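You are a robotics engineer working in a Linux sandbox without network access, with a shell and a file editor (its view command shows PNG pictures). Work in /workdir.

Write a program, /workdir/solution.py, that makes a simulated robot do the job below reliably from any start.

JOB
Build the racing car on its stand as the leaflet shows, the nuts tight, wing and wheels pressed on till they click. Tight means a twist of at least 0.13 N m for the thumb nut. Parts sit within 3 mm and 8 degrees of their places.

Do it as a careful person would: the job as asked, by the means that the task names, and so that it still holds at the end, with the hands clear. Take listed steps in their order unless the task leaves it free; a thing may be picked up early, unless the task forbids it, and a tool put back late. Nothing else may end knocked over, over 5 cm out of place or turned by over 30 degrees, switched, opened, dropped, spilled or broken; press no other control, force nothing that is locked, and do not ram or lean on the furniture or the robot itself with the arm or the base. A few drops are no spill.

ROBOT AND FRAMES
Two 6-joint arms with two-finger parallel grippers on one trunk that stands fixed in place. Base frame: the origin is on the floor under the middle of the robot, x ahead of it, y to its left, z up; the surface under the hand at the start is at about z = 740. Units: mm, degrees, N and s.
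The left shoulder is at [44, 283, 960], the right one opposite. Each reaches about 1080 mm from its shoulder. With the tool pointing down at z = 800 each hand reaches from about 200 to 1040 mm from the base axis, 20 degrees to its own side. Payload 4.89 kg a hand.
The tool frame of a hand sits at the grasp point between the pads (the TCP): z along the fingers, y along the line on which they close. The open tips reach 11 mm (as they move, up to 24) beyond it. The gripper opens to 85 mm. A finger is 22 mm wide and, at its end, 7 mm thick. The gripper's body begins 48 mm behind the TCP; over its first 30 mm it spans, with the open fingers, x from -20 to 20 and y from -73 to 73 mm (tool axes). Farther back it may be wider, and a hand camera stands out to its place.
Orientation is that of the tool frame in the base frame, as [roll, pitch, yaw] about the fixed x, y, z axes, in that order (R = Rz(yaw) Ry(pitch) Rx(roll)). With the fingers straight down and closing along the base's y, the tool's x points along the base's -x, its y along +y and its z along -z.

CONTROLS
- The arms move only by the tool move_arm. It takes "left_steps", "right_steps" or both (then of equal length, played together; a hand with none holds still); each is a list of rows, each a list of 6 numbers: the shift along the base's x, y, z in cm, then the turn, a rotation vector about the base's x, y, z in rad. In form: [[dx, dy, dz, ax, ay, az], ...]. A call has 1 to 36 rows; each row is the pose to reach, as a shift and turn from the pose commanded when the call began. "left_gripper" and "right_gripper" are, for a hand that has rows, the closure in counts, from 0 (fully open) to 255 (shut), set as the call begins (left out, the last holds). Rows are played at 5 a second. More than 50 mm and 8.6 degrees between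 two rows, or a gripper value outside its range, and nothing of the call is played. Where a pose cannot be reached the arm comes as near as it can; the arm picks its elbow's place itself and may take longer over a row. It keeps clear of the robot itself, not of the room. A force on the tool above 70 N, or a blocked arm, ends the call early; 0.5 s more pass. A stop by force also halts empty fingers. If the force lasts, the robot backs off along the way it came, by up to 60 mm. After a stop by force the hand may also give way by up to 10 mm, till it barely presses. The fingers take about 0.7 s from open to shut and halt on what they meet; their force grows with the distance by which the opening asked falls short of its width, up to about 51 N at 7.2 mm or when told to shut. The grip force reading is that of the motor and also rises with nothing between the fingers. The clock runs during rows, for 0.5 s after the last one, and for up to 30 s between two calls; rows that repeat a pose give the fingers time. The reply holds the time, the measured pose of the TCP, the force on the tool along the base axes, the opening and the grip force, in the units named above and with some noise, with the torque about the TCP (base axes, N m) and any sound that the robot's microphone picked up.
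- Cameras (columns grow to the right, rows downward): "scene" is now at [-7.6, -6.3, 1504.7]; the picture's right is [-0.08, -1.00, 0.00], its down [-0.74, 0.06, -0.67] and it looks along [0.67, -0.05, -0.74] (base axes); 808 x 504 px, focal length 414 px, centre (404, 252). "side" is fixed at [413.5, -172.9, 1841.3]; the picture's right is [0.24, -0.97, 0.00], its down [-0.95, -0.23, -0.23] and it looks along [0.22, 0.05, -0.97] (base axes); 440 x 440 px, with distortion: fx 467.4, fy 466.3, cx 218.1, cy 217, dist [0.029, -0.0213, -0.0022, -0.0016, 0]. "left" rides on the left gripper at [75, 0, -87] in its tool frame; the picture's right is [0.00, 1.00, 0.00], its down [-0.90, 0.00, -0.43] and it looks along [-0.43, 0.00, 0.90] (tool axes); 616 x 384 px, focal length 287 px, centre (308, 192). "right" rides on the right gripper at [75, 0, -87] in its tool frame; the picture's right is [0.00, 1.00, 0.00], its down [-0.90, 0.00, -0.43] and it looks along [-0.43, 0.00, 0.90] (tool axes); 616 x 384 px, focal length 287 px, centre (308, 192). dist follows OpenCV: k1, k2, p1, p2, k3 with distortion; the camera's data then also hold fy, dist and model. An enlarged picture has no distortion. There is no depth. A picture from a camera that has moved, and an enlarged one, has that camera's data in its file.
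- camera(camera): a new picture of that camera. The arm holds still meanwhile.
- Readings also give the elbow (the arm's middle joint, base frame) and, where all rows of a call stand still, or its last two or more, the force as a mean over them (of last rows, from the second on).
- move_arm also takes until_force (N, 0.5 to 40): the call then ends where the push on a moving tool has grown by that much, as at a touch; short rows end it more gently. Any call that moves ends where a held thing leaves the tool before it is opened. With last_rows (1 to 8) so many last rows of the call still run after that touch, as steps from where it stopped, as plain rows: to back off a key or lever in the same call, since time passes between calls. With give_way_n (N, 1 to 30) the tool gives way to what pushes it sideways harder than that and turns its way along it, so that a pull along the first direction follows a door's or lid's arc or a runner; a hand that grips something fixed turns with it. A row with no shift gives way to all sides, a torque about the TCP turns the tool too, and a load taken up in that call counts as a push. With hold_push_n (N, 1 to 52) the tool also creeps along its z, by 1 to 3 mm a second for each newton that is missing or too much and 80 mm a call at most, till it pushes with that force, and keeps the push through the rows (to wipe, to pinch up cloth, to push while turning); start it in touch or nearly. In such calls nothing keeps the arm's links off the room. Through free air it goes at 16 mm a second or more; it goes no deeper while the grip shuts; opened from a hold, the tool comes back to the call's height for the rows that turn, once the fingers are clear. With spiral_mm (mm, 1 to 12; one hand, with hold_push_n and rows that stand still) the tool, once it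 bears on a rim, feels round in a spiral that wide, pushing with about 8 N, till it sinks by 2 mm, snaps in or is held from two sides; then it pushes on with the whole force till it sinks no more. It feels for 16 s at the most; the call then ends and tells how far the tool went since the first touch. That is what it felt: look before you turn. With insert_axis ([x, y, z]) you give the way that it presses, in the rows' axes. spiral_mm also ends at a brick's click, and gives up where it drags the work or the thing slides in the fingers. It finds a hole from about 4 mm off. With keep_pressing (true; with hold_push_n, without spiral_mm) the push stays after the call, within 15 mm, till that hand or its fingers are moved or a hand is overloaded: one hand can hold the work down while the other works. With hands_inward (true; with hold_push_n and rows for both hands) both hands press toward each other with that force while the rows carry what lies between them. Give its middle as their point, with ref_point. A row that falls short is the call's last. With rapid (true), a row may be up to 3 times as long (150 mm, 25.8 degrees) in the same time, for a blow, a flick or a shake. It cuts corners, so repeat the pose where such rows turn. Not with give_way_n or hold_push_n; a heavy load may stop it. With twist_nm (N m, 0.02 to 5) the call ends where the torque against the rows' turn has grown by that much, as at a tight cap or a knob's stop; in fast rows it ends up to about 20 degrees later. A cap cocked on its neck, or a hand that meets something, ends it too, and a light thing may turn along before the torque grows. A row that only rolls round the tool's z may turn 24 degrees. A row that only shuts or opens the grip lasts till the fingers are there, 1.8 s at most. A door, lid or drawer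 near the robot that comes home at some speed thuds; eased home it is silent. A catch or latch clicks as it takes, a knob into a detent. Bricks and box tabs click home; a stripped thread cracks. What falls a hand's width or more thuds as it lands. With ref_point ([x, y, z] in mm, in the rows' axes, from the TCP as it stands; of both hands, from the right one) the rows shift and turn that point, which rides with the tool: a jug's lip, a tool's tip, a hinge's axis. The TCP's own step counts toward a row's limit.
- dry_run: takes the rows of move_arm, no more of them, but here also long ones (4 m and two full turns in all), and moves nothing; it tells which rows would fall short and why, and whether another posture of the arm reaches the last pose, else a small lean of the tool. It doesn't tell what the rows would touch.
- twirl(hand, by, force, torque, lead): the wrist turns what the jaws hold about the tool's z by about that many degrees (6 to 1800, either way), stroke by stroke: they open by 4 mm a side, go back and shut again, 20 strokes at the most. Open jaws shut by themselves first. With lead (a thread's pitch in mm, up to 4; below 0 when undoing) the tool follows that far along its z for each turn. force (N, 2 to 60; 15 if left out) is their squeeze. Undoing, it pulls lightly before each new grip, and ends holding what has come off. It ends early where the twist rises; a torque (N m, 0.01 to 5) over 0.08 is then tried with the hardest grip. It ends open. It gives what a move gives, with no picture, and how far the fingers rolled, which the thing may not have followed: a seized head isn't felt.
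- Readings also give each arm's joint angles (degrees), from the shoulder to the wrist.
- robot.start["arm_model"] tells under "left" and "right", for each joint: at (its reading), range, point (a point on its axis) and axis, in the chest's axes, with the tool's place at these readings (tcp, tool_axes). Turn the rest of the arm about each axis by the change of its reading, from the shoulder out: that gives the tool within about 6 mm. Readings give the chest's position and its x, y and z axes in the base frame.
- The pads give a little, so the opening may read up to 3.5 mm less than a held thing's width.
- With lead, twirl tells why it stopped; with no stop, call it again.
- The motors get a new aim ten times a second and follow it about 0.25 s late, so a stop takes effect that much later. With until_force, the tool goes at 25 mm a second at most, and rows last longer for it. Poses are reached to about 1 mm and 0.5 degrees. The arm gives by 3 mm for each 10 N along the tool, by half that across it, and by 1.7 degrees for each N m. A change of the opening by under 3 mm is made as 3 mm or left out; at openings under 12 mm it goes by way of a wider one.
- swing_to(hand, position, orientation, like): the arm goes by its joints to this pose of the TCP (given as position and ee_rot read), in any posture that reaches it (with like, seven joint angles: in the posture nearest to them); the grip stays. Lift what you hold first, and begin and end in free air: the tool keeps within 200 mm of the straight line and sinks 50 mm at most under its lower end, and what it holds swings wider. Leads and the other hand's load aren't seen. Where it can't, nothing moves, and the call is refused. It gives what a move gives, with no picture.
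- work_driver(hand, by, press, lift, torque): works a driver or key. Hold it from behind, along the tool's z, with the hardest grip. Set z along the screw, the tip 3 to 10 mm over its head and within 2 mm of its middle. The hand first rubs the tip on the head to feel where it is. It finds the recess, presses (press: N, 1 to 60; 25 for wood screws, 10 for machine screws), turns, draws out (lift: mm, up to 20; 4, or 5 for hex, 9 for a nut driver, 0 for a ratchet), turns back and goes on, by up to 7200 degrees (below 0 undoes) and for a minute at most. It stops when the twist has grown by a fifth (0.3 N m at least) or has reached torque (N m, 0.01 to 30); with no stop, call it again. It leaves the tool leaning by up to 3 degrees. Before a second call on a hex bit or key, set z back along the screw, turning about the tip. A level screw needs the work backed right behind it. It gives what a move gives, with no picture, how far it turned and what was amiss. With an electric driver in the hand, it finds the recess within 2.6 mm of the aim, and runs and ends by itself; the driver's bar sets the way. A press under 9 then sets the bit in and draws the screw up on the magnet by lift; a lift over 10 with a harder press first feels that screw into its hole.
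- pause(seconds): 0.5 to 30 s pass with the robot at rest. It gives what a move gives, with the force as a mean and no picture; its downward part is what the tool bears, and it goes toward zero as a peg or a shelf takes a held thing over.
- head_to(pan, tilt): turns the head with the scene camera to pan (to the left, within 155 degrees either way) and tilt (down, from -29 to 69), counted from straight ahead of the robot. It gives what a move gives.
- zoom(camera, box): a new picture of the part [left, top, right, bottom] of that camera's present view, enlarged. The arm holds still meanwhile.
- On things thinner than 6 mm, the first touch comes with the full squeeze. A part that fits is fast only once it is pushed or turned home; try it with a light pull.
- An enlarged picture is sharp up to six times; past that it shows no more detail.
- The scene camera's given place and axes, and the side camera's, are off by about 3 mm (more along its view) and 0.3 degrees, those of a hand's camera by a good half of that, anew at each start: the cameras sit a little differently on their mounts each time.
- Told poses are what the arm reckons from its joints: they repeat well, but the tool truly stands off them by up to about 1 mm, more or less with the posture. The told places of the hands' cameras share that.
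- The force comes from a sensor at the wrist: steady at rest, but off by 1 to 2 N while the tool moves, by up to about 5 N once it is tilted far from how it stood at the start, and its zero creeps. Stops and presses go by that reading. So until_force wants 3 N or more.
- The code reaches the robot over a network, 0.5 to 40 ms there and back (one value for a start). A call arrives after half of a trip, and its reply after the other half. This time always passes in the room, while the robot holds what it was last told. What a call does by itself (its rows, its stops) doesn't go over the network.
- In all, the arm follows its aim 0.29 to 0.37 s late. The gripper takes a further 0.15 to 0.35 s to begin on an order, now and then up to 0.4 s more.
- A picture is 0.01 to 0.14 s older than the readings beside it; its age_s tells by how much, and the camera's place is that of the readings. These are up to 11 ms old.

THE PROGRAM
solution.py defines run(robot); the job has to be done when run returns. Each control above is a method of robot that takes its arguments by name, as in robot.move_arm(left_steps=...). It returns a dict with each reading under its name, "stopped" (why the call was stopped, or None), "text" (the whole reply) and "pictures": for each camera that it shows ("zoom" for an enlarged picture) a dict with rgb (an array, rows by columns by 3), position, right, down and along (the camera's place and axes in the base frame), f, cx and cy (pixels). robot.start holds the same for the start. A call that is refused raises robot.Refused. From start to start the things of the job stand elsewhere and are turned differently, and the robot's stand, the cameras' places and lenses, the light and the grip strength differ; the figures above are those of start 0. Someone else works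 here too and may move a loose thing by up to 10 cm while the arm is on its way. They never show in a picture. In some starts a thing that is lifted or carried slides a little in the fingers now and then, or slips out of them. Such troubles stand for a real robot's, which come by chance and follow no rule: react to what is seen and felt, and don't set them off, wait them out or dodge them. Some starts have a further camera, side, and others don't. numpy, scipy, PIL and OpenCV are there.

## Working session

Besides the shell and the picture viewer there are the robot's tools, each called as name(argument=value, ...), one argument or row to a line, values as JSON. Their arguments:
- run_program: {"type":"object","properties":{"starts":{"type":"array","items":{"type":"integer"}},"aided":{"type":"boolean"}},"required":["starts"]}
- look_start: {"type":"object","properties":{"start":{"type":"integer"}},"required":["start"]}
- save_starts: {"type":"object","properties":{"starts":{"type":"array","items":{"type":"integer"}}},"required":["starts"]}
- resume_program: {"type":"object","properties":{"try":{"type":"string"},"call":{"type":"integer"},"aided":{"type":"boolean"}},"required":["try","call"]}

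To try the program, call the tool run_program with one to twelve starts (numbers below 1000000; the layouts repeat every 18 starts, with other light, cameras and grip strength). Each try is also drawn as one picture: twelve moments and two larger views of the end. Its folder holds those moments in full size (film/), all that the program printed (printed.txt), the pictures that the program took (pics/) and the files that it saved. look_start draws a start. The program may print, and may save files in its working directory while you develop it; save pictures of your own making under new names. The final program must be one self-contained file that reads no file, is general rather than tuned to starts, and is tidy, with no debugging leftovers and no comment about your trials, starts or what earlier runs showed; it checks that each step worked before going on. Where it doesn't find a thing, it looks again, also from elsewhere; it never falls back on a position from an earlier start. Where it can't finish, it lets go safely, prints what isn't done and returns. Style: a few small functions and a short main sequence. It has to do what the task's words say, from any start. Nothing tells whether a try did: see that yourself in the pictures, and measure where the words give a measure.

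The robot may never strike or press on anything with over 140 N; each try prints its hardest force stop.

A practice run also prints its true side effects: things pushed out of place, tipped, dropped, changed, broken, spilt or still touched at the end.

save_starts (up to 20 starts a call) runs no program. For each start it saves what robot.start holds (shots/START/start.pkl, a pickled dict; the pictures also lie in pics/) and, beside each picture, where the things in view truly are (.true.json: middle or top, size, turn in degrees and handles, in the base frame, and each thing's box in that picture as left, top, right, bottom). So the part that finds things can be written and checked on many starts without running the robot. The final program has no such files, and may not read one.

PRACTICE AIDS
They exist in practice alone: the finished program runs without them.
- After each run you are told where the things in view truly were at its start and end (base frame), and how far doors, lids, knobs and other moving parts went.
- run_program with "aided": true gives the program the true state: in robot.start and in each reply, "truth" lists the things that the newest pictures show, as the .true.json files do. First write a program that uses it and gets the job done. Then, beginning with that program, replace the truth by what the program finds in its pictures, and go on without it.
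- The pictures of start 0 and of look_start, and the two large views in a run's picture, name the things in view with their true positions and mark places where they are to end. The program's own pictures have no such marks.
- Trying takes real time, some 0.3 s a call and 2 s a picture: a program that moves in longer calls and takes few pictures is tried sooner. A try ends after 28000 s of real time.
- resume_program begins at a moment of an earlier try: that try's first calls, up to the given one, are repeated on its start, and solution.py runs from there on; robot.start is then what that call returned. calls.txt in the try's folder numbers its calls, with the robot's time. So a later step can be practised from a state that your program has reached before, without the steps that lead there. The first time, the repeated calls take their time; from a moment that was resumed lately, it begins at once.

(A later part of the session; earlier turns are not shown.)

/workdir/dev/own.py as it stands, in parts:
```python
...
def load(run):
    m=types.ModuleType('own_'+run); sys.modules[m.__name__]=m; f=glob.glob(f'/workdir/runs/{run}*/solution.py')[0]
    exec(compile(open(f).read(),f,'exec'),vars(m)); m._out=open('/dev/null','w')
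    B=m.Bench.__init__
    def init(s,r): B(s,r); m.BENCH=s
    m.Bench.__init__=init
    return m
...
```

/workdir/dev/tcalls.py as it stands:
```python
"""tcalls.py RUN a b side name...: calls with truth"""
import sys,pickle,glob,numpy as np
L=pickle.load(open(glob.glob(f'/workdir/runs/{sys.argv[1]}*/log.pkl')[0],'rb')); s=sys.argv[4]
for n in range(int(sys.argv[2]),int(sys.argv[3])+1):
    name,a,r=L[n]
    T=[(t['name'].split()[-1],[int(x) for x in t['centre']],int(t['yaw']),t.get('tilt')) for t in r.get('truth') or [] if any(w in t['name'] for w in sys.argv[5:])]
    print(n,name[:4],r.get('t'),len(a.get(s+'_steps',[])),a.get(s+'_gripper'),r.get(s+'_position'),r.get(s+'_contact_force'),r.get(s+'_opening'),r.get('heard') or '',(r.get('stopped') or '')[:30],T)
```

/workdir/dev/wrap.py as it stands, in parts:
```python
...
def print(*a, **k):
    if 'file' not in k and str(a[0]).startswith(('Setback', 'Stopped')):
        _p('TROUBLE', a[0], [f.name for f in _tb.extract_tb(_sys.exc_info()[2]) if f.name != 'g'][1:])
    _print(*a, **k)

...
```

```bash
cd /workdir; grep -n "" runs/054_start102/log.txt | awk -F'[][ ]' '{ if ($2>=760) print }' | cut -c1-200 | sed 's/  */ /g; s/array//g' | head -220
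```

```text
266:[763 1794s] car left [ 0.43 -0.45 -0.17 0.01 -0.01 0.52] 0.65
267:[763 1794s] SEAT wing True 3 0.53 [ 0.3 0. -0.7 -0.2 -0.1 0. ] true-est [ 0.1 0.5 -0.6] yaw -89.0 tilt 0
268:[763 1794s] STATE 10
269:[763 1794s] plan bumper seat ('left', 0, 0, ([ -0. , -45.5, 12. ]), ([ 639., 59., 784., -179.])) 0.3s
270:[767 1804s] last look bumper True 0.84 [0.9 0. ] true-est [-0.4 -1. -0.2] yaw -135.0 tilt 0
271:[771 1812s] picked bumper 19.9
272:[774 1824s] DROPPED bumper [ 649.1 -137.6 836.4 78.8]
273:[774 1824s] TROUBLE Setback: dropped on purpose. ['fit', 'insert']
274:[781 1840s] askew 0.15 [ 698.5 -188. 775.5 -43.3 28.4 94.9] 3s
275:[781 1840s] confirm bumper 52 False 0.10 v2 [ 649.1 -137.6 761.4 78.8] moved [0. 0.] true-est [110.1 -56.9 -18.4] yaw 31.0 tilt 0
276:[786 1846s] spot bumper [[758.0, -190.0, 740.0, 121.0]] 3.7s
277:[792 1860s] confirm bumper 0 True 3555.75 v2 [ 756.3 -188.1 740. 120.5] moved [2.6 0.1] true-est [-0.3 -0.9 -0.2] yaw 31.0 tilt 0
278:[792 1860s] plan bumper drag ('right', 0, ([-7.81, 44.32])) 0.1s
279:[796 1872s] feel True goal-pose [ 0.67 -0.09 -4.19] F [-0.1 -1.1 0.3]
280:[800 1880s] DRAGGED bumper [ 756.27 -188.09 748.18] [ 748.46 -143.77 748.18]
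281:[806 1887s] confirm bumper 0 True 3965.75 v2 [ 756.2 -187.8 740. 120.7] moved [44.7 0.2] true-est [-0.2 -1.2 -0.2] yaw 31.0 tilt 0
282:[806 1887s] plan bumper seat ('right', 0, 0, ([ -0. , -45.5, 12. ]), ([ 639., 59., 784., -179.])) 0.2s
283:[810 1895s] last look bumper True 0.81 [0.1 0.1] true-est [-0.3 -1.3 -0.2] yaw 31.0 tilt 0
284:[814 1903s] picked bumper 19.9
285:[818 1909s] hold 0.72 [-0.06 0.06 0.03 -0.02 -0.64 0.37]
286:[818 1909s] car right [-0.38 0.41 -0. 0.02 -0.01 0.56] 0.55
287:[821 1914s] left 22.31 [-0.08 0.39 0. ]
288:[825 1917s] hold 0.72 [-0.04 0.06 0.1 0.02 -0.1 0.07]
289:[825 1917s] car right [-0.2 0.27 0.08 0.01 -0.01 0.49] 0.55
290:[829 1923s] left 22.89 [0.06 0.28 0. ]
291:[833 1926s] hold 0.73 [-0.03 0.06 0.05 0.06 -0.05 0.02]
292:[833 1926s] car right [-0.39 0.12 0.07 -0. 0.01 0.46] 0.51
293:[835 1929s] left 22.07 [-0.72 -0.09 0. ]
294:[839 1932s] hold 0.73 [-0.04 -0.02 0.06 0.04 -0.03 -0.05]
295:[839 1932s] car right [-0.4 0.34 0.04 0.01 -0.03 0.26] 0.56
296:[843 1939s] left 17.43 [0. 0.66 0. ]
297:[848 1944s] car right [-0.56 0.32 -0.02 0.03 0.02 0.27] 0.60
298:[848 1944s] bump 396 0.82 [0.05 0.06 0.6 ]
299:[848 1944s] SEAT bumper True 3 0.80 [-0. -0. -0.2 0. -0. 0.6] true-est [ 1.1 -0.1 -1.1] yaw -89.0 tilt 0
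300:[848 1944s] STATE 11
301:[848 1944s] plan wheel seat ('right', 15, 15, ([0. , 2.3, 8.7]), ([ 866., -6., 797., -180.])) 1.4s
302:[851 1953s] last look wheel True 0.56 [0.8 0.1] true-est [ 0.2 -1.1 0. ] yaw -164.0 tilt 90
303:[855 1962s] picked wheel 55.7
304:[858 1974s] DROPPED wheel [855.9 -56.6 818.9 9.6]
305:[858 1974s] TROUBLE Setback: dropped on purpose. ['fit', 'insert']
306:[864 1983s] confirm wheel 90 True 0.63 v2 [905.4 -64.7 751.9 0.2] moved [53.1 82.8] true-est [-0.4 -0.3 0.1] yaw -176.0 tilt 0
307:[864 1983s] plan wheel drag ('right', 20, ([-42.29, -15.39])) 0.3s
308:[868 1996s] feel True goal-pose [ 0.66 0.15 -2.73] F [-0.4 -1.2 1.7]
309:[872 2003s] DRAGGED wheel [905.44 -64.7 751.9 ] [863.15 -80.09 751.9 ]
310:[878 2011s] confirm wheel 90 True 0.62 v2 [902.7 -64.9 751.9 2.4] moved [42.4 2.2] true-est [-0.7 -1.1 0.1] yaw -176.0 tilt 0
311:[878 2011s] plan wheel seat ('right', 45, 45, ([0. , 2.1, 2.1]), ([ 866., -6., 797., -180.])) 2.2s
312:[882 2022s] last look wheel True 0.67 [0.8 3.1] true-est [-1.1 -1.8 0.1] yaw -176.0 tilt 0
313:[886 2030s] picked wheel 55.3
314:[890 2038s] hold 0.48 [-0.87 -0. -0.79 -0.24 0.1 0.23]
315:[890 2038s] car right [-0.21 0.15 0.13 -0.01 -0.01 0.38] 0.62
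316:[895 2045s] left 13.85 [-0.72 0. 0.22]
317:[899 2048s] hold 0.47 [ 0.31 0.02 -0.47 -0.06 0.04 0.05]
318:[899 2048s] car right [ 0.1 -0.05 0.07 0. 0.01 0.77] 0.62
319:[904 2057s] left 3.92 [-0.02 0. 0.75]
320:[908 2068s] feel False goal-pose [ 0.63 -0.3 -0.13] F [-0.3 -2.9 -1.1]
321:[911 2072s] sq r [867.1 -19.6 808.4] F[-0.94 -3.76 0.49] l [735.7 83.5 846.4] F[-0.42 0.4 4.74]
322:[915 2077s] sq r [867. -18.3 808.5] F[ -1.83 -10.55 0.63] l [735.8 83.3 846.3] F[-3.06 5.52 12.97]
323:[918 2081s] ! move_arm ['heard: snap']
324:[918 2081s] sq r [867. -17.6 808.6] F[ -0.03 -18.76 1.64] l [735.7 83.2 846.2] F[-2.28 8.15 20.46]
325:[932 2098s] car right [-0.67 0.41 0.01 0.02 -0. 0.35] 0.64
326:[932 2098s] SEAT wheel True 3 0.66 [ 0. -1.5 -0.5 -0.6 -0.6 -0. ] true-est [-0.3 -2.3 -0.9] yaw 0.0 tilt 90
327:[932 2098s] STATE 12
328:[932 2098s] plan wheel seat ('left', 0, 0, ([-0., -7., -9.]), ([ 865., 129., 797., -180.])) 0.6s
329:[936 2107s] last look wheel True 0.61 [0.7 1.3] true-est [-0.5 0.6 0. ] yaw 16.0 tilt 90
330:[940 2115s] picked wheel 55.7
331:[944 2119s] hold 0.36 [ 0.01 0.03 0.27 0. -1.03 -0.15]
332:[944 2119s] car left [-0.41 0.4 0.03 0.02 0.01 0.07] 0.58
333:[949 2128s] left 10.69 [-0.86 0. -0.74]
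334:[953 2131s] hold 0.38 [-0.08 -0.05 0.11 0. 0.05 -0.06]
335:[953 2131s] car left [-0.59 0.26 0.01 0.01 0. -0.89] 0.64
336:[957 2138s] left 12.24 [-0.61 0. -1.03]
337:[961 2140s] hold 0.37 [-0.05 0.02 0.05 0. 0.01 -0.06]
338:[961 2140s] car left [-0.32 0.06 0.13 0.03 0. -0.94] 0.62
339:[963 2145s] left 12.08 [-0.11 0. -1.13]
340:[967 2147s] hold 0.38 [-0.01 -0. -0.01 0. 0.01 0.02]
341:[967 2147s] car left [-0.49 0.35 0.02 0.03 0.01 -0.96] 0.66
342:[972 2156s] left 12.97 [-0.95 0. -1.44]
343:[976 2158s] hold 0.38 [-0. 0.04 0.02 -0.01 0.02 0.06]
344:[976 2158s] car left [-0.63 0.16 0.05 0.01 0.01 -1.09] 0.61
345:[981 2166s] left 14.4 [-1.92 0. -0.26]
346:[985 2168s] hold 0.38 [ 0. -0.05 -0.02 -0.01 -0. -0.03]
347:[985 2168s] car left [-0.42 0.22 -0.08 -0.01 0.01 -0.91] 0.60
348:[990 2177s] left 3.88 [-0.36 0. -1.18]
349:[995 2191s] feel False goal-pose [ 0.51 0.12 -0.78] F [ 0. -1.6 0.7]
350:[998 2195s] sq l [866.7 136. 807. ] F[ 0.2 0.38 -0.57] r [736. 86.2 846.8] F[-1.05 -1.59 4.53]
351:[1002 2200s] sq l [866.8 135.2 807.1] F[-0.33 10.18 -0.11] r [736. 86.8 846.9] F[-0.97 -4.86 11.6 ]
352:[1007 2207s] sq l [867. 134.7 807.3] F[-1.07 23.73 0.19] r [736. 87. 846.8] F[ -2.86 -11.25 25.7 ]
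353:[1010 2211s] ! move_arm ['heard: snap']
354:[1010 2211s] sq l [867. 133.6 807.1] F[ 1.26 30.15 -0.34] r [736. 87. 846.7] F[ -3.05 -14.14 33.08]
355:[1017 2220s] JUMP [638.0, 56.0, 795.0] [762.0, 60.0, 811.0]
356:[1026 2230s] car left [ 0.04 -0.96 -0.36 -0. -0.01 -0.52] 0.65
357:[1026 2230s] SEAT wheel True 3 0.52 [ 0.2 -0.3 -2. 0. 3.3 0.4] true-est [-0. 1.8 -0.6] yaw 179.0 tilt 90
358:[1026 2230s] STATE 13
359:[1026 2230s] plan wheel seat ('right', 0, 0, ([ 0., 0., -9.]), ([666., -7., 797., -0.])) 0.3s
360:[1030 2238s] last look wheel True 0.63 [2.8 1.2] true-est [ 0.8 -0.8 0. ] yaw 16.0 tilt 90
361:[1034 2247s] picked wheel 55.7
362:[1037 2260s] DROPPED wheel [ 644.6 -118.8 800.4 -175.7]
363:[1037 2260s] TROUBLE Setback: dropped on purpose. ['fit', 'insert']
364:[1043 2269s] askew 0.22 [650. -68.5 763.3 42.2 12. 158.1] 9s
365:[1043 2269s] confirm wheel 25 False 0.22 v2 [ 644.6 -118.8 770.4 -175.7] moved [0. 0.] true-est [-11.6 68.8 -18.4] yaw 7.0 tilt 180
366:[1048 2284s] spot wheel [[612.0, -48.0, 776.0, 82.0]] 8.9s
367:[1054 2304s] confirm wheel 90 True 0.64 v2 [632.9 -49. 751.9 11.1] moved [ 31.6 109.6] true-est [ 0.1 -1. 0.1] yaw 7.0 tilt 180
368:[1054 2304s] plan wheel seat ('right', 60, 30, ([-0. , -0.5, 0.9]), ([666., -7., 797., 180.])) 1.4s
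369:[1059 2319s] last look wheel True 0.49 [0.3 0.2] true-est [ 0.4 -0.8 0.1] yaw 7.0 tilt 180
370:[1063 2327s] picked wheel 56.0
371:[1067 2333s] hold 0.29 [ 0.15 -0.11 0.23 0.02 -0.04 0.05]
372:[1067 2333s] car right [-0.67 0.09 0.15 0.05 0. -0.59] 0.56
373:[1070 2340s] left 4.08 [0.73 0. 0.37]
374:[1071 2342s] TROUBLE Setback: the left arm finds no free way. ['fit', 'press_home', 'brace', 'travel', 'route']
375:[1076 2352s] hold 0.50 [-0.13 0.17 0.13 -0.02 -0.62 0.02]
376:[1078 2356s] feel True goal-pose [ 0.69 -0.44 -2.22] F [ 0.4 -1.9 1.8]
377:[1087 2371s] confirm wheel 0 True 0.66 v2 [568.3 59.8 767.7 -1. ] moved [2.1 1. ] true-est [-0.3 0.2 -0.7] yaw 179.0 tilt 90
378:[1087 2371s] plan wheel seat ('right', 0, 0, ([ 0., 0., -9.]), ([665., -6., 797., -0.])) 0.4s
379:[1092 2383s] last look wheel True 0.62 [0.5 0.6] true-est [ 0.1 -0.1 -0.7] yaw 179.0 tilt 90
380:[1094 2388s] feel True goal-pose [ 0.04 0.14 -1.36] F [ 0.6 -1.5 1. ]
381:[1096 2392s] picked wheel 54.7
382:[1100 2400s] hold 0.41 [-0.95 -0.01 0.31 -0.03 -0.72 0.08]
383:[1100 2400s] car right [-0.59 0.15 0.32 -0.02 -0.02 -0.79] 0.58
384:[1102 2406s] left 4.01 [ 0.15 0. -0.57]
385:[1107 2420s] feel False goal-pose [ 0.61 0.54 -0.19] F [ 0.8 -2.7 -2.1]
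386:[1110 2424s] sq r [664.8 -7.8 808.7] F[ 0.12 -2.93 -0.54] l [767.5 83.1 846.5] F[-0.33 2.68 4.49]
387:[1114 2429s] sq r [664.8 -7.5 808.4] F[ -0.18 -11.2 -0.05] l [767.4 83.1 846.4] F[ 0.06 5.4 11.94]
388:[1119 2436s] sq r [664.9 -7.1 808.4] F[ 0.57 -24.23 0.46] l [767.4 82.9 846.3] F[-1.56 10.92 25.26]
389:[1120 2437s] ! move_arm ['heard: snap']
390:[1120 2437s] sq r [664.9 -6.5 808.7] F[ -1.93 -26.19 1.5 ] l [767.4 82.9 846.3] F[-2.34 13.2 28.73]
391:[1135 2455s] car right [-0.91 0.09 0.29 -0. -0.02 -0.74] 0.57
392:[1135 2455s] bump 208 0.31 [ 1.05 0.74 -0.79]
393:[1135 2455s] SEAT wheel True 3 0.60 [-0. -1.6 -0.6 -0.7 -0.4 -0.1] true-est [ 0.3 -1.4 -1.2] yaw -1.0 tilt 90
394:[1135 2455s] STATE 14
395:[1135 2455s] plan wheel seat ('left', 0, 0, ([ 0., 0., -9.]), ([666., 129., 797., 179.])) 0.3s
396:[1139 2464s] last look wheel True 0.61 [3.1 0. ] true-est [-0.4 0.8 0. ] yaw -165.0 tilt 90
397:[1143 2472s] picked wheel 56.0
398:[1147 2476s] hold 0.32 [-0.05 -0.24 0.08 -0.01 -0.83 -0.08]
399:[1147 2476s] car left [-0.61 -0.36 0.15 -0.02 -0.02 -0.97] 0.52
400:[1150 2483s] left 3.74 [ 0.01 0. -0.81]
401:[1155 2496s] feel False goal-pose [ 0.28 0.29 -0.77] F [ 0.3 -3.8 1.6]
402:[1158 2500s] sq l [666.5 131. 807.2] F[-0.32 -0.03 -0.34] r [768. 84.4 847. ] F[-1.03 -2.55 3.8 ]
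403:[1162 2506s] sq l [665.7 128.8 807.2] F[-0.35 7.71 -0.28] r [767.9 84.4 846.9] F[-1. -5.12 11.98]
404:[1167 2512s] ! move_arm ['heard: snap']
405:[1167 2512s] sq l [665.4 126.4 807. ] F[ 0.41 22.71 0.9 ] r [767.7 84.9 846.6] F[ -2.58 -11.58 24.4 ]
406:[1168 2513s] sq l [665.3 126.4 807. ] F[ 0.75 25.83 -1.19] r [767.7 84.9 846.6] F[ -3.27 -12.14 26.48]
407:[1169 2515s] sq l [665.3 126.4 807. ] F[-0.12 23.55 0.96] r [767.7 84.8 846.7] F[ 0.94 -9.04 20.67]
408:[1170 2516s] sq l [665.4 126.4 807. ] F[ 0.02 12.47 0.9 ] r [767.6 84.6 846.8] F[ 5.69 -0.7 10.06]
409:[1171 2517s] sq l [665.4 126.5 807. ] F[ 1.01 6.25 -1.62] r [767.3 84.6 846.8] F[ 3.12 -0.18 4.97]
410:[1172 2519s] sq l [665.4 126.5 807. ] F[0.7 3.24 0.22] r [766.9 84.4 846.9] F[1.46 1.75 3.34]
411:[1173 2520s] sq l [665.4 126.6 807. ] F[0.65 3.18 0.22] r [766.9 84.5 846.9] F[0. 0.14 1.96]
412:[1174 2521s] sq l [665.8 127.2 807.1] F[-0.75 2.67 0.42] r [766.9 84.5 846.9] F[ 0.05 -0.17 -0.13]
413:[1175 2523s] sq l [665.8 127.2 807.1] F[-0.01 3.49 0.3 ] r [767. 84.5 847. ] F[ 0. -0.03 -0.61]
414:[1176 2524s] sq l [666. 127.5 807.1] F[0.34 1.03 0.04] r [767. 84.5 846.9] F[ 0. -0.04 -0.62]
415:[1183 2532s] car left [ 0.01 -1.21 -0.33 -0. 0.02 -0.03] 0.58
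416:[1183 2532s] bump 244 0.25 [-1.64 -0.29 -0.01]
417:[1183 2532s] SEAT wheel True 3 0.47 [ 0.1 -0.3 -1.8 -0.1 0.8 0.2] true-est [-0.4 1.3 -0.6] yaw -180.0 tilt 90
418:[1183 2532s] STATE 15
419:[1187 2540s] car right [-0.55 -0.5 -0.13 -0. -0. 0. ] 0.55
420:[1194 2553s] UNSEATED []
421:[1195 2557s] END real 3837 cpu 227
```

```bash
cd /workdir/dev; python3 tcalls.py 054_start102 1004 1030 left bumper chassis | cut -c1-250; python3 tcalls.py 054_start102 1004 1024 right xx | cut -c1-150; cat jumps.py; python3 - <<E
import pickle
L=pickle.load(open('/workdir/runs/054_start102/log.pkl','rb'))
print(L[1016][2]['truth'])
E
```

```text
1004 move 2202.9 3 None [866.9, 135.0, 807.1] [0.3, 13.5, -2.1] 55.7   [('bumper', [638, 62, 791], -90, 0), ('chassis', [762, 60, 810], -91, 0)]
1005 move 2204.3 3 None [866.9, 134.9, 807.2] [0.1, 15.5, -1.8] 55.7   [('bumper', [638, 62, 791], -90, 0), ('chassis', [762, 60, 810], -91, 0)]
1006 move 2205.6 3 None [867.0, 134.8, 807.2] [0.2, 18.0, -1.9] 55.7   [('bumper', [638, 62, 791], -90, 0), ('chassis', [762, 60, 810], -91, 0)]
1007 move 2206.9 3 None [867.0, 134.7, 807.3] [-0.3, 22.2, -1.8] 55.7   [('bumper', [638, 62, 791], -90, 0), ('chassis', [762, 60, 810], -91, 0)]
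1008 move 2208.2 3 None [866.8, 134.5, 806.8] [1.8, 24.2, -2.2] 55.7   [('bumper', [638, 62, 791], -90, 0), ('chassis', [762, 60, 810], -91, 0)]
1009 move 2209.6 3 None [866.9, 134.1, 806.8] [-0.5, 26.5, -2.0] 55.7   [('bumper', [638, 62, 791], -90, 0), ('chassis', [763, 60, 810], -91, 0)]
1010 move 2210.9 3 None [867.0, 133.6, 807.1] [2.0, 28.8, -2.5] 55.7 snap  [('bumper', [638, 62, 791], -90, 0), ('chassis', [763, 60, 810], -91, 0)]
1011 move 2212.2 3 None [867.0, 133.6, 807.2] [1.8, 31.2, -2.5] 55.7   [('bumper', [638, 62, 791], -90, 0), ('chassis', [763, 60, 810], -91, 0)]
1012 move 2213.6 3 None [867.0, 133.6, 807.0] [1.5, 26.4, -2.2] 56.0   [('bumper', [638, 62, 791], -90, 0), ('chassis', [763, 60, 810], -91, 0)]
1013 move 2214.9 3 None [866.9, 133.7, 806.9] [1.8, 16.8, -1.6] 56.0   [('bumper', [638, 62, 791], -90, 0), ('chassis', [763, 60, 810], -91, 0)]
1014 move 2216.2 3 None [866.9, 133.8, 806.9] [-0.3, 10.1, -1.5] 56.0   [('bumper', [638, 62, 791], -90, 0), ('chassis', [763, 60, 810], -91, 0)]
1015 move 2217.5 3 None [866.9, 133.9, 806.9] [0.8, 5.2, -1.5] 56.0   [('bumper', [638, 62, 791], -90, 0), ('chassis', [763, 60, 810], -91, 0)]
1016 move 2218.9 3 None [866.9, 134.0, 806.9] [1.4, 2.8, -1.5] 55.7   [('bumper', [638, 62, 791], -90, 0), ('chassis', [763, 60, 810], -91, 0)]
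1017 move 2220.2 3 None [866.2, 134.4, 807.1] [-1.4, 4.6, -0.4] 55.7   [('bumper', [638, 56, 795], -90, 0), ('chassis', [762, 60, 811], -90, 0)]
1018 move 2221.5 3 None [866.6, 133.9, 807.1] [2.9, 0.2, -2.0] 56.0   [('bumper', [635, 54, 796], -91, 0), ('chassis', [763, 60, 811], -91, 0)]
1019 move 2222.8 3 None [866.6, 134.0, 807.1] [1.7, -1.9, -2.3] 56.0   [('bumper', [635, 54, 796], -91, 0), ('chassis', [763, 60, 811], -91, 0)]
1020 move 2224.2 0 None [866.5, 134.3, 807.0] [1.1, -1.3, -2.1] 56.0   [('bumper', [635, 53, 796], -90, 0), ('chassis', [763, 60, 811], -90, 0)]
1021 move 2226.1 5 77 [866.6, 133.2, 807.1] [1.1, -2.0, -2.5] 59.7   [('bumper', [635, 53, 796], -90, 0), ('chassis', [763, 60, 810], -90, 0)]
1022 move 2227.6 4 None [866.6, 133.7, 862.3] [1.2, -1.9, -2.6] 59.7   [('bumper', [635, 53, 796], -90, 0), ('chassis', [763, 60, 810], -90, 0)]
1023 move 2229.2 0 None [866.6, 133.6, 862.1] [0.9, -2.2, -2.6] 59.7   [('bumper', [635, 53, 796], -90, 0), ('chassis', [763, 60, 810], -90, 0)]
1024 paus 2230.2 0 None [866.6, 133.6, 862.1] [0.9, -2.0, -2.6] 59.7   [('bumper', [635, 53, 796], -90, 0), ('chassis', [763, 60, 810], -90, 0)]
1025 came None 0 None None None None   [('bumper', [635, 53, 796], -90, 0), ('chassis', [763, 60, 810], -90, 0)]
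1026 zoom None 0 None None None None   [('bumper', [635, 53, 796], -90, 0), ('chassis', [763, 60, 810], -90, 0)]
1027 move 2235.5 17 None [399.2, 519.5, 1100.0] [0.9, -1.9, -2.6] 59.7   [('bumper', [635, 53, 796], -90, 0), ('chassis', [763, 60, 810], -90, 0)]
1028 move 2237.4 0 None [399.0, 519.6, 1099.9] [1.0, -2.3, -2.5] 59.7   [('bumper', [635, 53, 796], -90, 0)]
1029 paus 2238.5 0 None [399.1, 519.5, 1099.9] [0.7, -2.0, -2.6] 59.7   [('bumper', [635, 53, 796], -90, 0)]
1030 zoom None 0 None None None None   [('bumper', [635, 53, 796], -90, 0)]
1004 move 2202.9 3 None [736.1, 86.9, 846.9] [-2.2, -10.4, 16.8] 0.0   []
1005 move 2204.3 3 None [736.0, 86.9, 846.9] [-0.2, -10.2, 18.2] 0.0   []
1006 move 2205.6 3 None [736.0, 87.0, 846.8] [-1.3, -12.9, 21.9] 0.0   []
1007 move 2206.9 3 None [736.0, 87.0, 846.8] [-2.2, -13.5, 25.6] 0.0   []
1008 move 2208.2 3 None [735.9, 87.0, 846.8] [-0.9, -15.3, 27.1] 0.0   []
1009 move 2209.6 3 None [735.9, 87.0, 846.7] [-1.8, -16.3, 30.8] 0.0   []
1010 move 2210.9 3 None [736.0, 87.0, 846.7] [-2.3, -16.5, 32.6] 0.0 snap  []
1011 move 2212.2 3 None [736.0, 87.1, 846.7] [-3.3, -18.8, 34.7] 0.0   []
1012 move 2213.6 3 None [735.9, 86.9, 846.8] [2.9, -11.5, 24.6] 0.0   []
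1013 move 2214.9 3 None [735.2, 86.6, 846.7] [7.0, -2.1, 10.0] 0.0   []
1014 move 2216.2 3 None [734.7, 86.7, 846.8] [3.6, -2.0, 4.6] 0.0   []
1015 move 2217.5 3 None [734.7, 86.7, 846.8] [2.7, -1.9, 3.1] 0.0   []
1016 move 2218.9 3 None [734.0, 86.6, 846.8] [0.1, -2.1, 2.4] 0.0   []
1017 move 2220.2 3 None [733.7, 86.1, 846.8] [0.6, -1.8, -0.2] 0.0   []
1018 move 2221.5 3 None [733.8, 86.1, 846.9] [0.7, -1.5, -0.1] 0.0   []
1019 move 2222.8 3 None [733.8, 86.1, 846.8] [0.5, -1.8, 0.1] 0.0   []
1020 move 2224.2 3 None [734.2, 84.6, 851.9] [0.6, -1.9, -0.5] 0.0   []
1021 move 2226.1 0 None [734.2, 84.6, 851.9] [0.5, -1.9, -0.6] 0.0   []
1022 move 2227.6 0 None [734.2, 84.6, 851.9] [0.6, -2.0, -0.6] 0.0   []
1023 move 2229.2 4 None [735.7, 62.8, 902.2] [1.1, -1.7, -1.0] 0.0   []
1024 paus 2230.2 0 None [735.7, 62.9, 901.9] [1.1, -1.7, -1.1] 0.0   []
"""jumps.py RUN..: things whose truth jumps while no hand is near"""
import pickle,numpy as np,sys,glob
for run in sys.argv[1:]:
  for f in sorted(glob.glob(f'/workdir/runs/{run}*/log.pkl')):
    L=pickle.load(open(f,'rb')); last={}; hands=None; print(f)
    for n,(name,a,r) in enumerate(L):
        prev=hands
        if r.get('left_position') is not None: hands=np.array([r['left_position'],r['right_position']])
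        now={}
        for t in r.get('truth') or []: now.setdefault(t['name'],[]).append(np.array(t['centre']))
            if k in last and len(v)==len(last[k][0]) and prev is not None and last[k][1]==n-1:
                for c in v:
                    d=[np.linalg.norm(c-o) for o in last[k][0]]; o=last[k][0][int(np.argmin(d))]
                    if min(d)>3.5 and min(np.linalg.norm(prev-o,axis=1).min(),np.linalg.norm(hands-c,axis=1).min())>48 and 'wheel' not in k and 'nut' not in k and (o[2]<770 or 'bumper' in k) and 'aerial' not in k:
                        print('  ',n,r.get('t'),k,o,'->',c,'hands',np.linalg.norm(prev-o,axis=1).round(),np.linalg.norm(hands-o,axis=1).round(),[x for x in a if 'steps' in x or 'grip' in x],r.get('heard') or '')
            last[k]=(v,n)
[{'name': 'car battery', 'centre': [753.0, 84.0, 794.0], 'size': [34.0, 96.0, 22.0], 'yaw': 89.0, 'tilt': 0, 'foot_top_z': [783.0, 805.0]}, {'name': 'finned controller', 'centre': [794.0, 35.0, 795.0], 'size': [26.0, 30.0, 23.0], 'yaw': -91.0, 'tilt': 0, 'foot_top_z': [783.0, 806.0]}, {'name': 'small receiver', 'centre': [754.0, 35.0, 793.0], 'size': [22.0, 30.0, 19.0], 'yaw': -91.0, 'tilt': 0, 'foot_top_z': [783.0, 802.0]}, {'name': 'steering servo', 'centre': [707.0, 36.0, 800.0], 'size': [16.0, 40.0, 34.0], 'yaw': -91.0, 'tilt': 0, 'foot_top_z': [783.0, 817.0]}, {'name': 'car motor', 'centre': [836.0, 59.0, 798.0], 'size': [44.0, 26.0, 26.0], 'yaw': -90.0, 'tilt': 1, 'foot_top_z': [785.0, 811.0]}, {'name': 'battery strap', 'centre': [752.0, 84.0, 812.0], 'size': [16.0, 132.0, 15.0], 'yaw': -91.0, 'tilt': 0, 'foot_top_z': [805.0, 820.0]}, {'name': 'front bumper', 'centre': [638.0, 62.0, 791.0], 'size': [92.0, 20.0, 17.0], 'yaw': -90.0, 'tilt': 0, 'foot_top_z': [783.0, 800.0]}, {'name': 'aerial tube',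 'centre': [835.0, 22.0, 843.0], 'size': [10.0, 10.0, 120.0], 'yaw': -136.0, 'tilt': 0, 'foot_top_z': [783.0, 903.0]}, {'name': 'racing wheel', 'centre': [546.0, 215.0, 776.0], 'size': [56.0, 56.0, 24.0], 'yaw': -164.0, 'tilt': 90, 'foot_top_z': [747.0, 805.0]}, {'name': 'racing wheel', 'centre': [865.0, -10.0, 796.0], 'size': [56.0, 56.0, 24.0], 'yaw': -1.0, 'tilt': 90, 'foot_top_z': [758.0, 834.0]}, {'name': 'racing wheel', 'centre': [867.0, 127.0, 796.0], 'size': [56.0, 56.0, 24.0], 'yaw': 173.0, 'tilt': 90, 'foot_top_z': [768.0, 824.0]}, {'name': 'racing wheel', 'centre': [645.0, 172.0, 776.0], 'size': [56.0, 56.0, 24.0], 'yaw': 16.0, 'tilt': 90, 'foot_top_z': [747.0, 805.0]}, {'name': 'thumb nut', 'centre': [693.0, 85.0, 815.0], 'size': [19.0, 19.0, 13.0], 'yaw': -113.0, 'tilt': 0, 'foot_top_z': [809.0, 822.0]}, {'name': 'thumb nut', 'centre': [811.0, 83.0, 815.0], 'size': [19.0, 19.0, 13.0], 'yaw': 106.0, 'tilt': 0, 'foot_top_z': [809.0, 822.0]}, {'name': 'rear wing', 'centre': [896.0, 58.0, 840.0], 'size': [110.0, 46.0, 20.0], 'yaw': -91.0, 'tilt': 0, 'foot_top_z': [830.0, 850.0]}, {'name': 'car chassis', 'centre': [763.0, 60.0, 810.0], 'size': [111.0, 267.0, 61.0], 'yaw': -91.0, 'tilt': 0, 'foot_top_z': [780.0, 841.0]}]
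```

```bash
cd /workdir/dev; python3 - <<E
import pickle,glob,numpy as np
for f in sorted(glob.glob('/workdir/runs/0[2-5]*/log.pkl')):
    try: L=pickle.load(open(f,'rb'))
    except Exception as e: continue
    on=None; prev=None; first=None; out=None; lastn=None
    for n,x in enumerate(L):
        if not isinstance(x,tuple) or len(x)!=3: break
        name,a,r=x
        T={t['name']:t for t in r.get('truth') or []}
        if 'front bumper' in T and 'car chassis' in T:
            b,c=np.array(T['front bumper']['centre']),np.array(T['car chassis']['centre']); d=b-c
            if on is None and abs(d[0]+125)<3 and abs(d[1])<4 and d[2]<-18: on=n
            if on and d[2]>-17.5 and abs(d[1])>3.5 and out is None: out=(n,lastn,d)
            lastn=n
    if on: print(f[14:-8],len(L),'on',on,'jump',out)
E
```

```text
021_start9 602 on 373 jump (442, 441, array([-125.,   -8.,  -15.]))
022_start9 657 on 373 jump (481, 480, array([-124.,   -8.,  -14.]))
023_start9 573 on 373 jump (510, 509, array([-121.,   -9.,  -16.]))
025_start21 619 on 401 jump (549, 548, array([-125.,   -4.,  -16.]))
025_start25 728 on 425 jump None
034_start9 552 on 373 jump (491, 490, array([-124.,   -8.,  -17.]))
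035_start9 514 on 373 jump None
036_start9 547 on 373 jump None
037_start9 565 on 373 jump (510, 509, array([-121.,   -9.,  -16.]))
038_start9 564 on 373 jump (510, 509, array([-121.,   -9.,  -16.]))
039_start9 595 on 373 jump (520, 519, array([-121.,   -8.,  -15.]))
040_start9 486 on 373 jump (483, 482, array([-121.,    4.,  -10.]))
041_start9 589 on 373 jump None
042_start9 542 on 373 jump None
043_start9 837 on 373 jump None
044_start9 579 on 373 jump None
045_start43 590 on 367 jump None
045_start50 705 on 466 jump None
045_start53 666 on 458 jump None
047_start54 861 on 481 jump None
047_start55 956 on 743 jump None
047_start59 766 on 503 jump None
047_start60 743 on 516 jump None
050_start13 106 on 101 jump None
050_start14 102 on 97 jump None
050_start16 106 on 101 jump None
050_start3 115 on 110 jump None
050_start8 105 on 100 jump None
050_start9 106 on 101 jump None
051_start75 672 on 402 jump None
051_start76 967 on 630 jump None
051_start82 1314 on 1031 jump None
051_start83 1250 on 539 jump None
054_start101 1284 on 702 jump (921, 920, array([-124.,   -4.,  -16.]))
054_start102 1196 on 845 jump (1017, 1016, array([-124.,   -4.,  -16.]))
```

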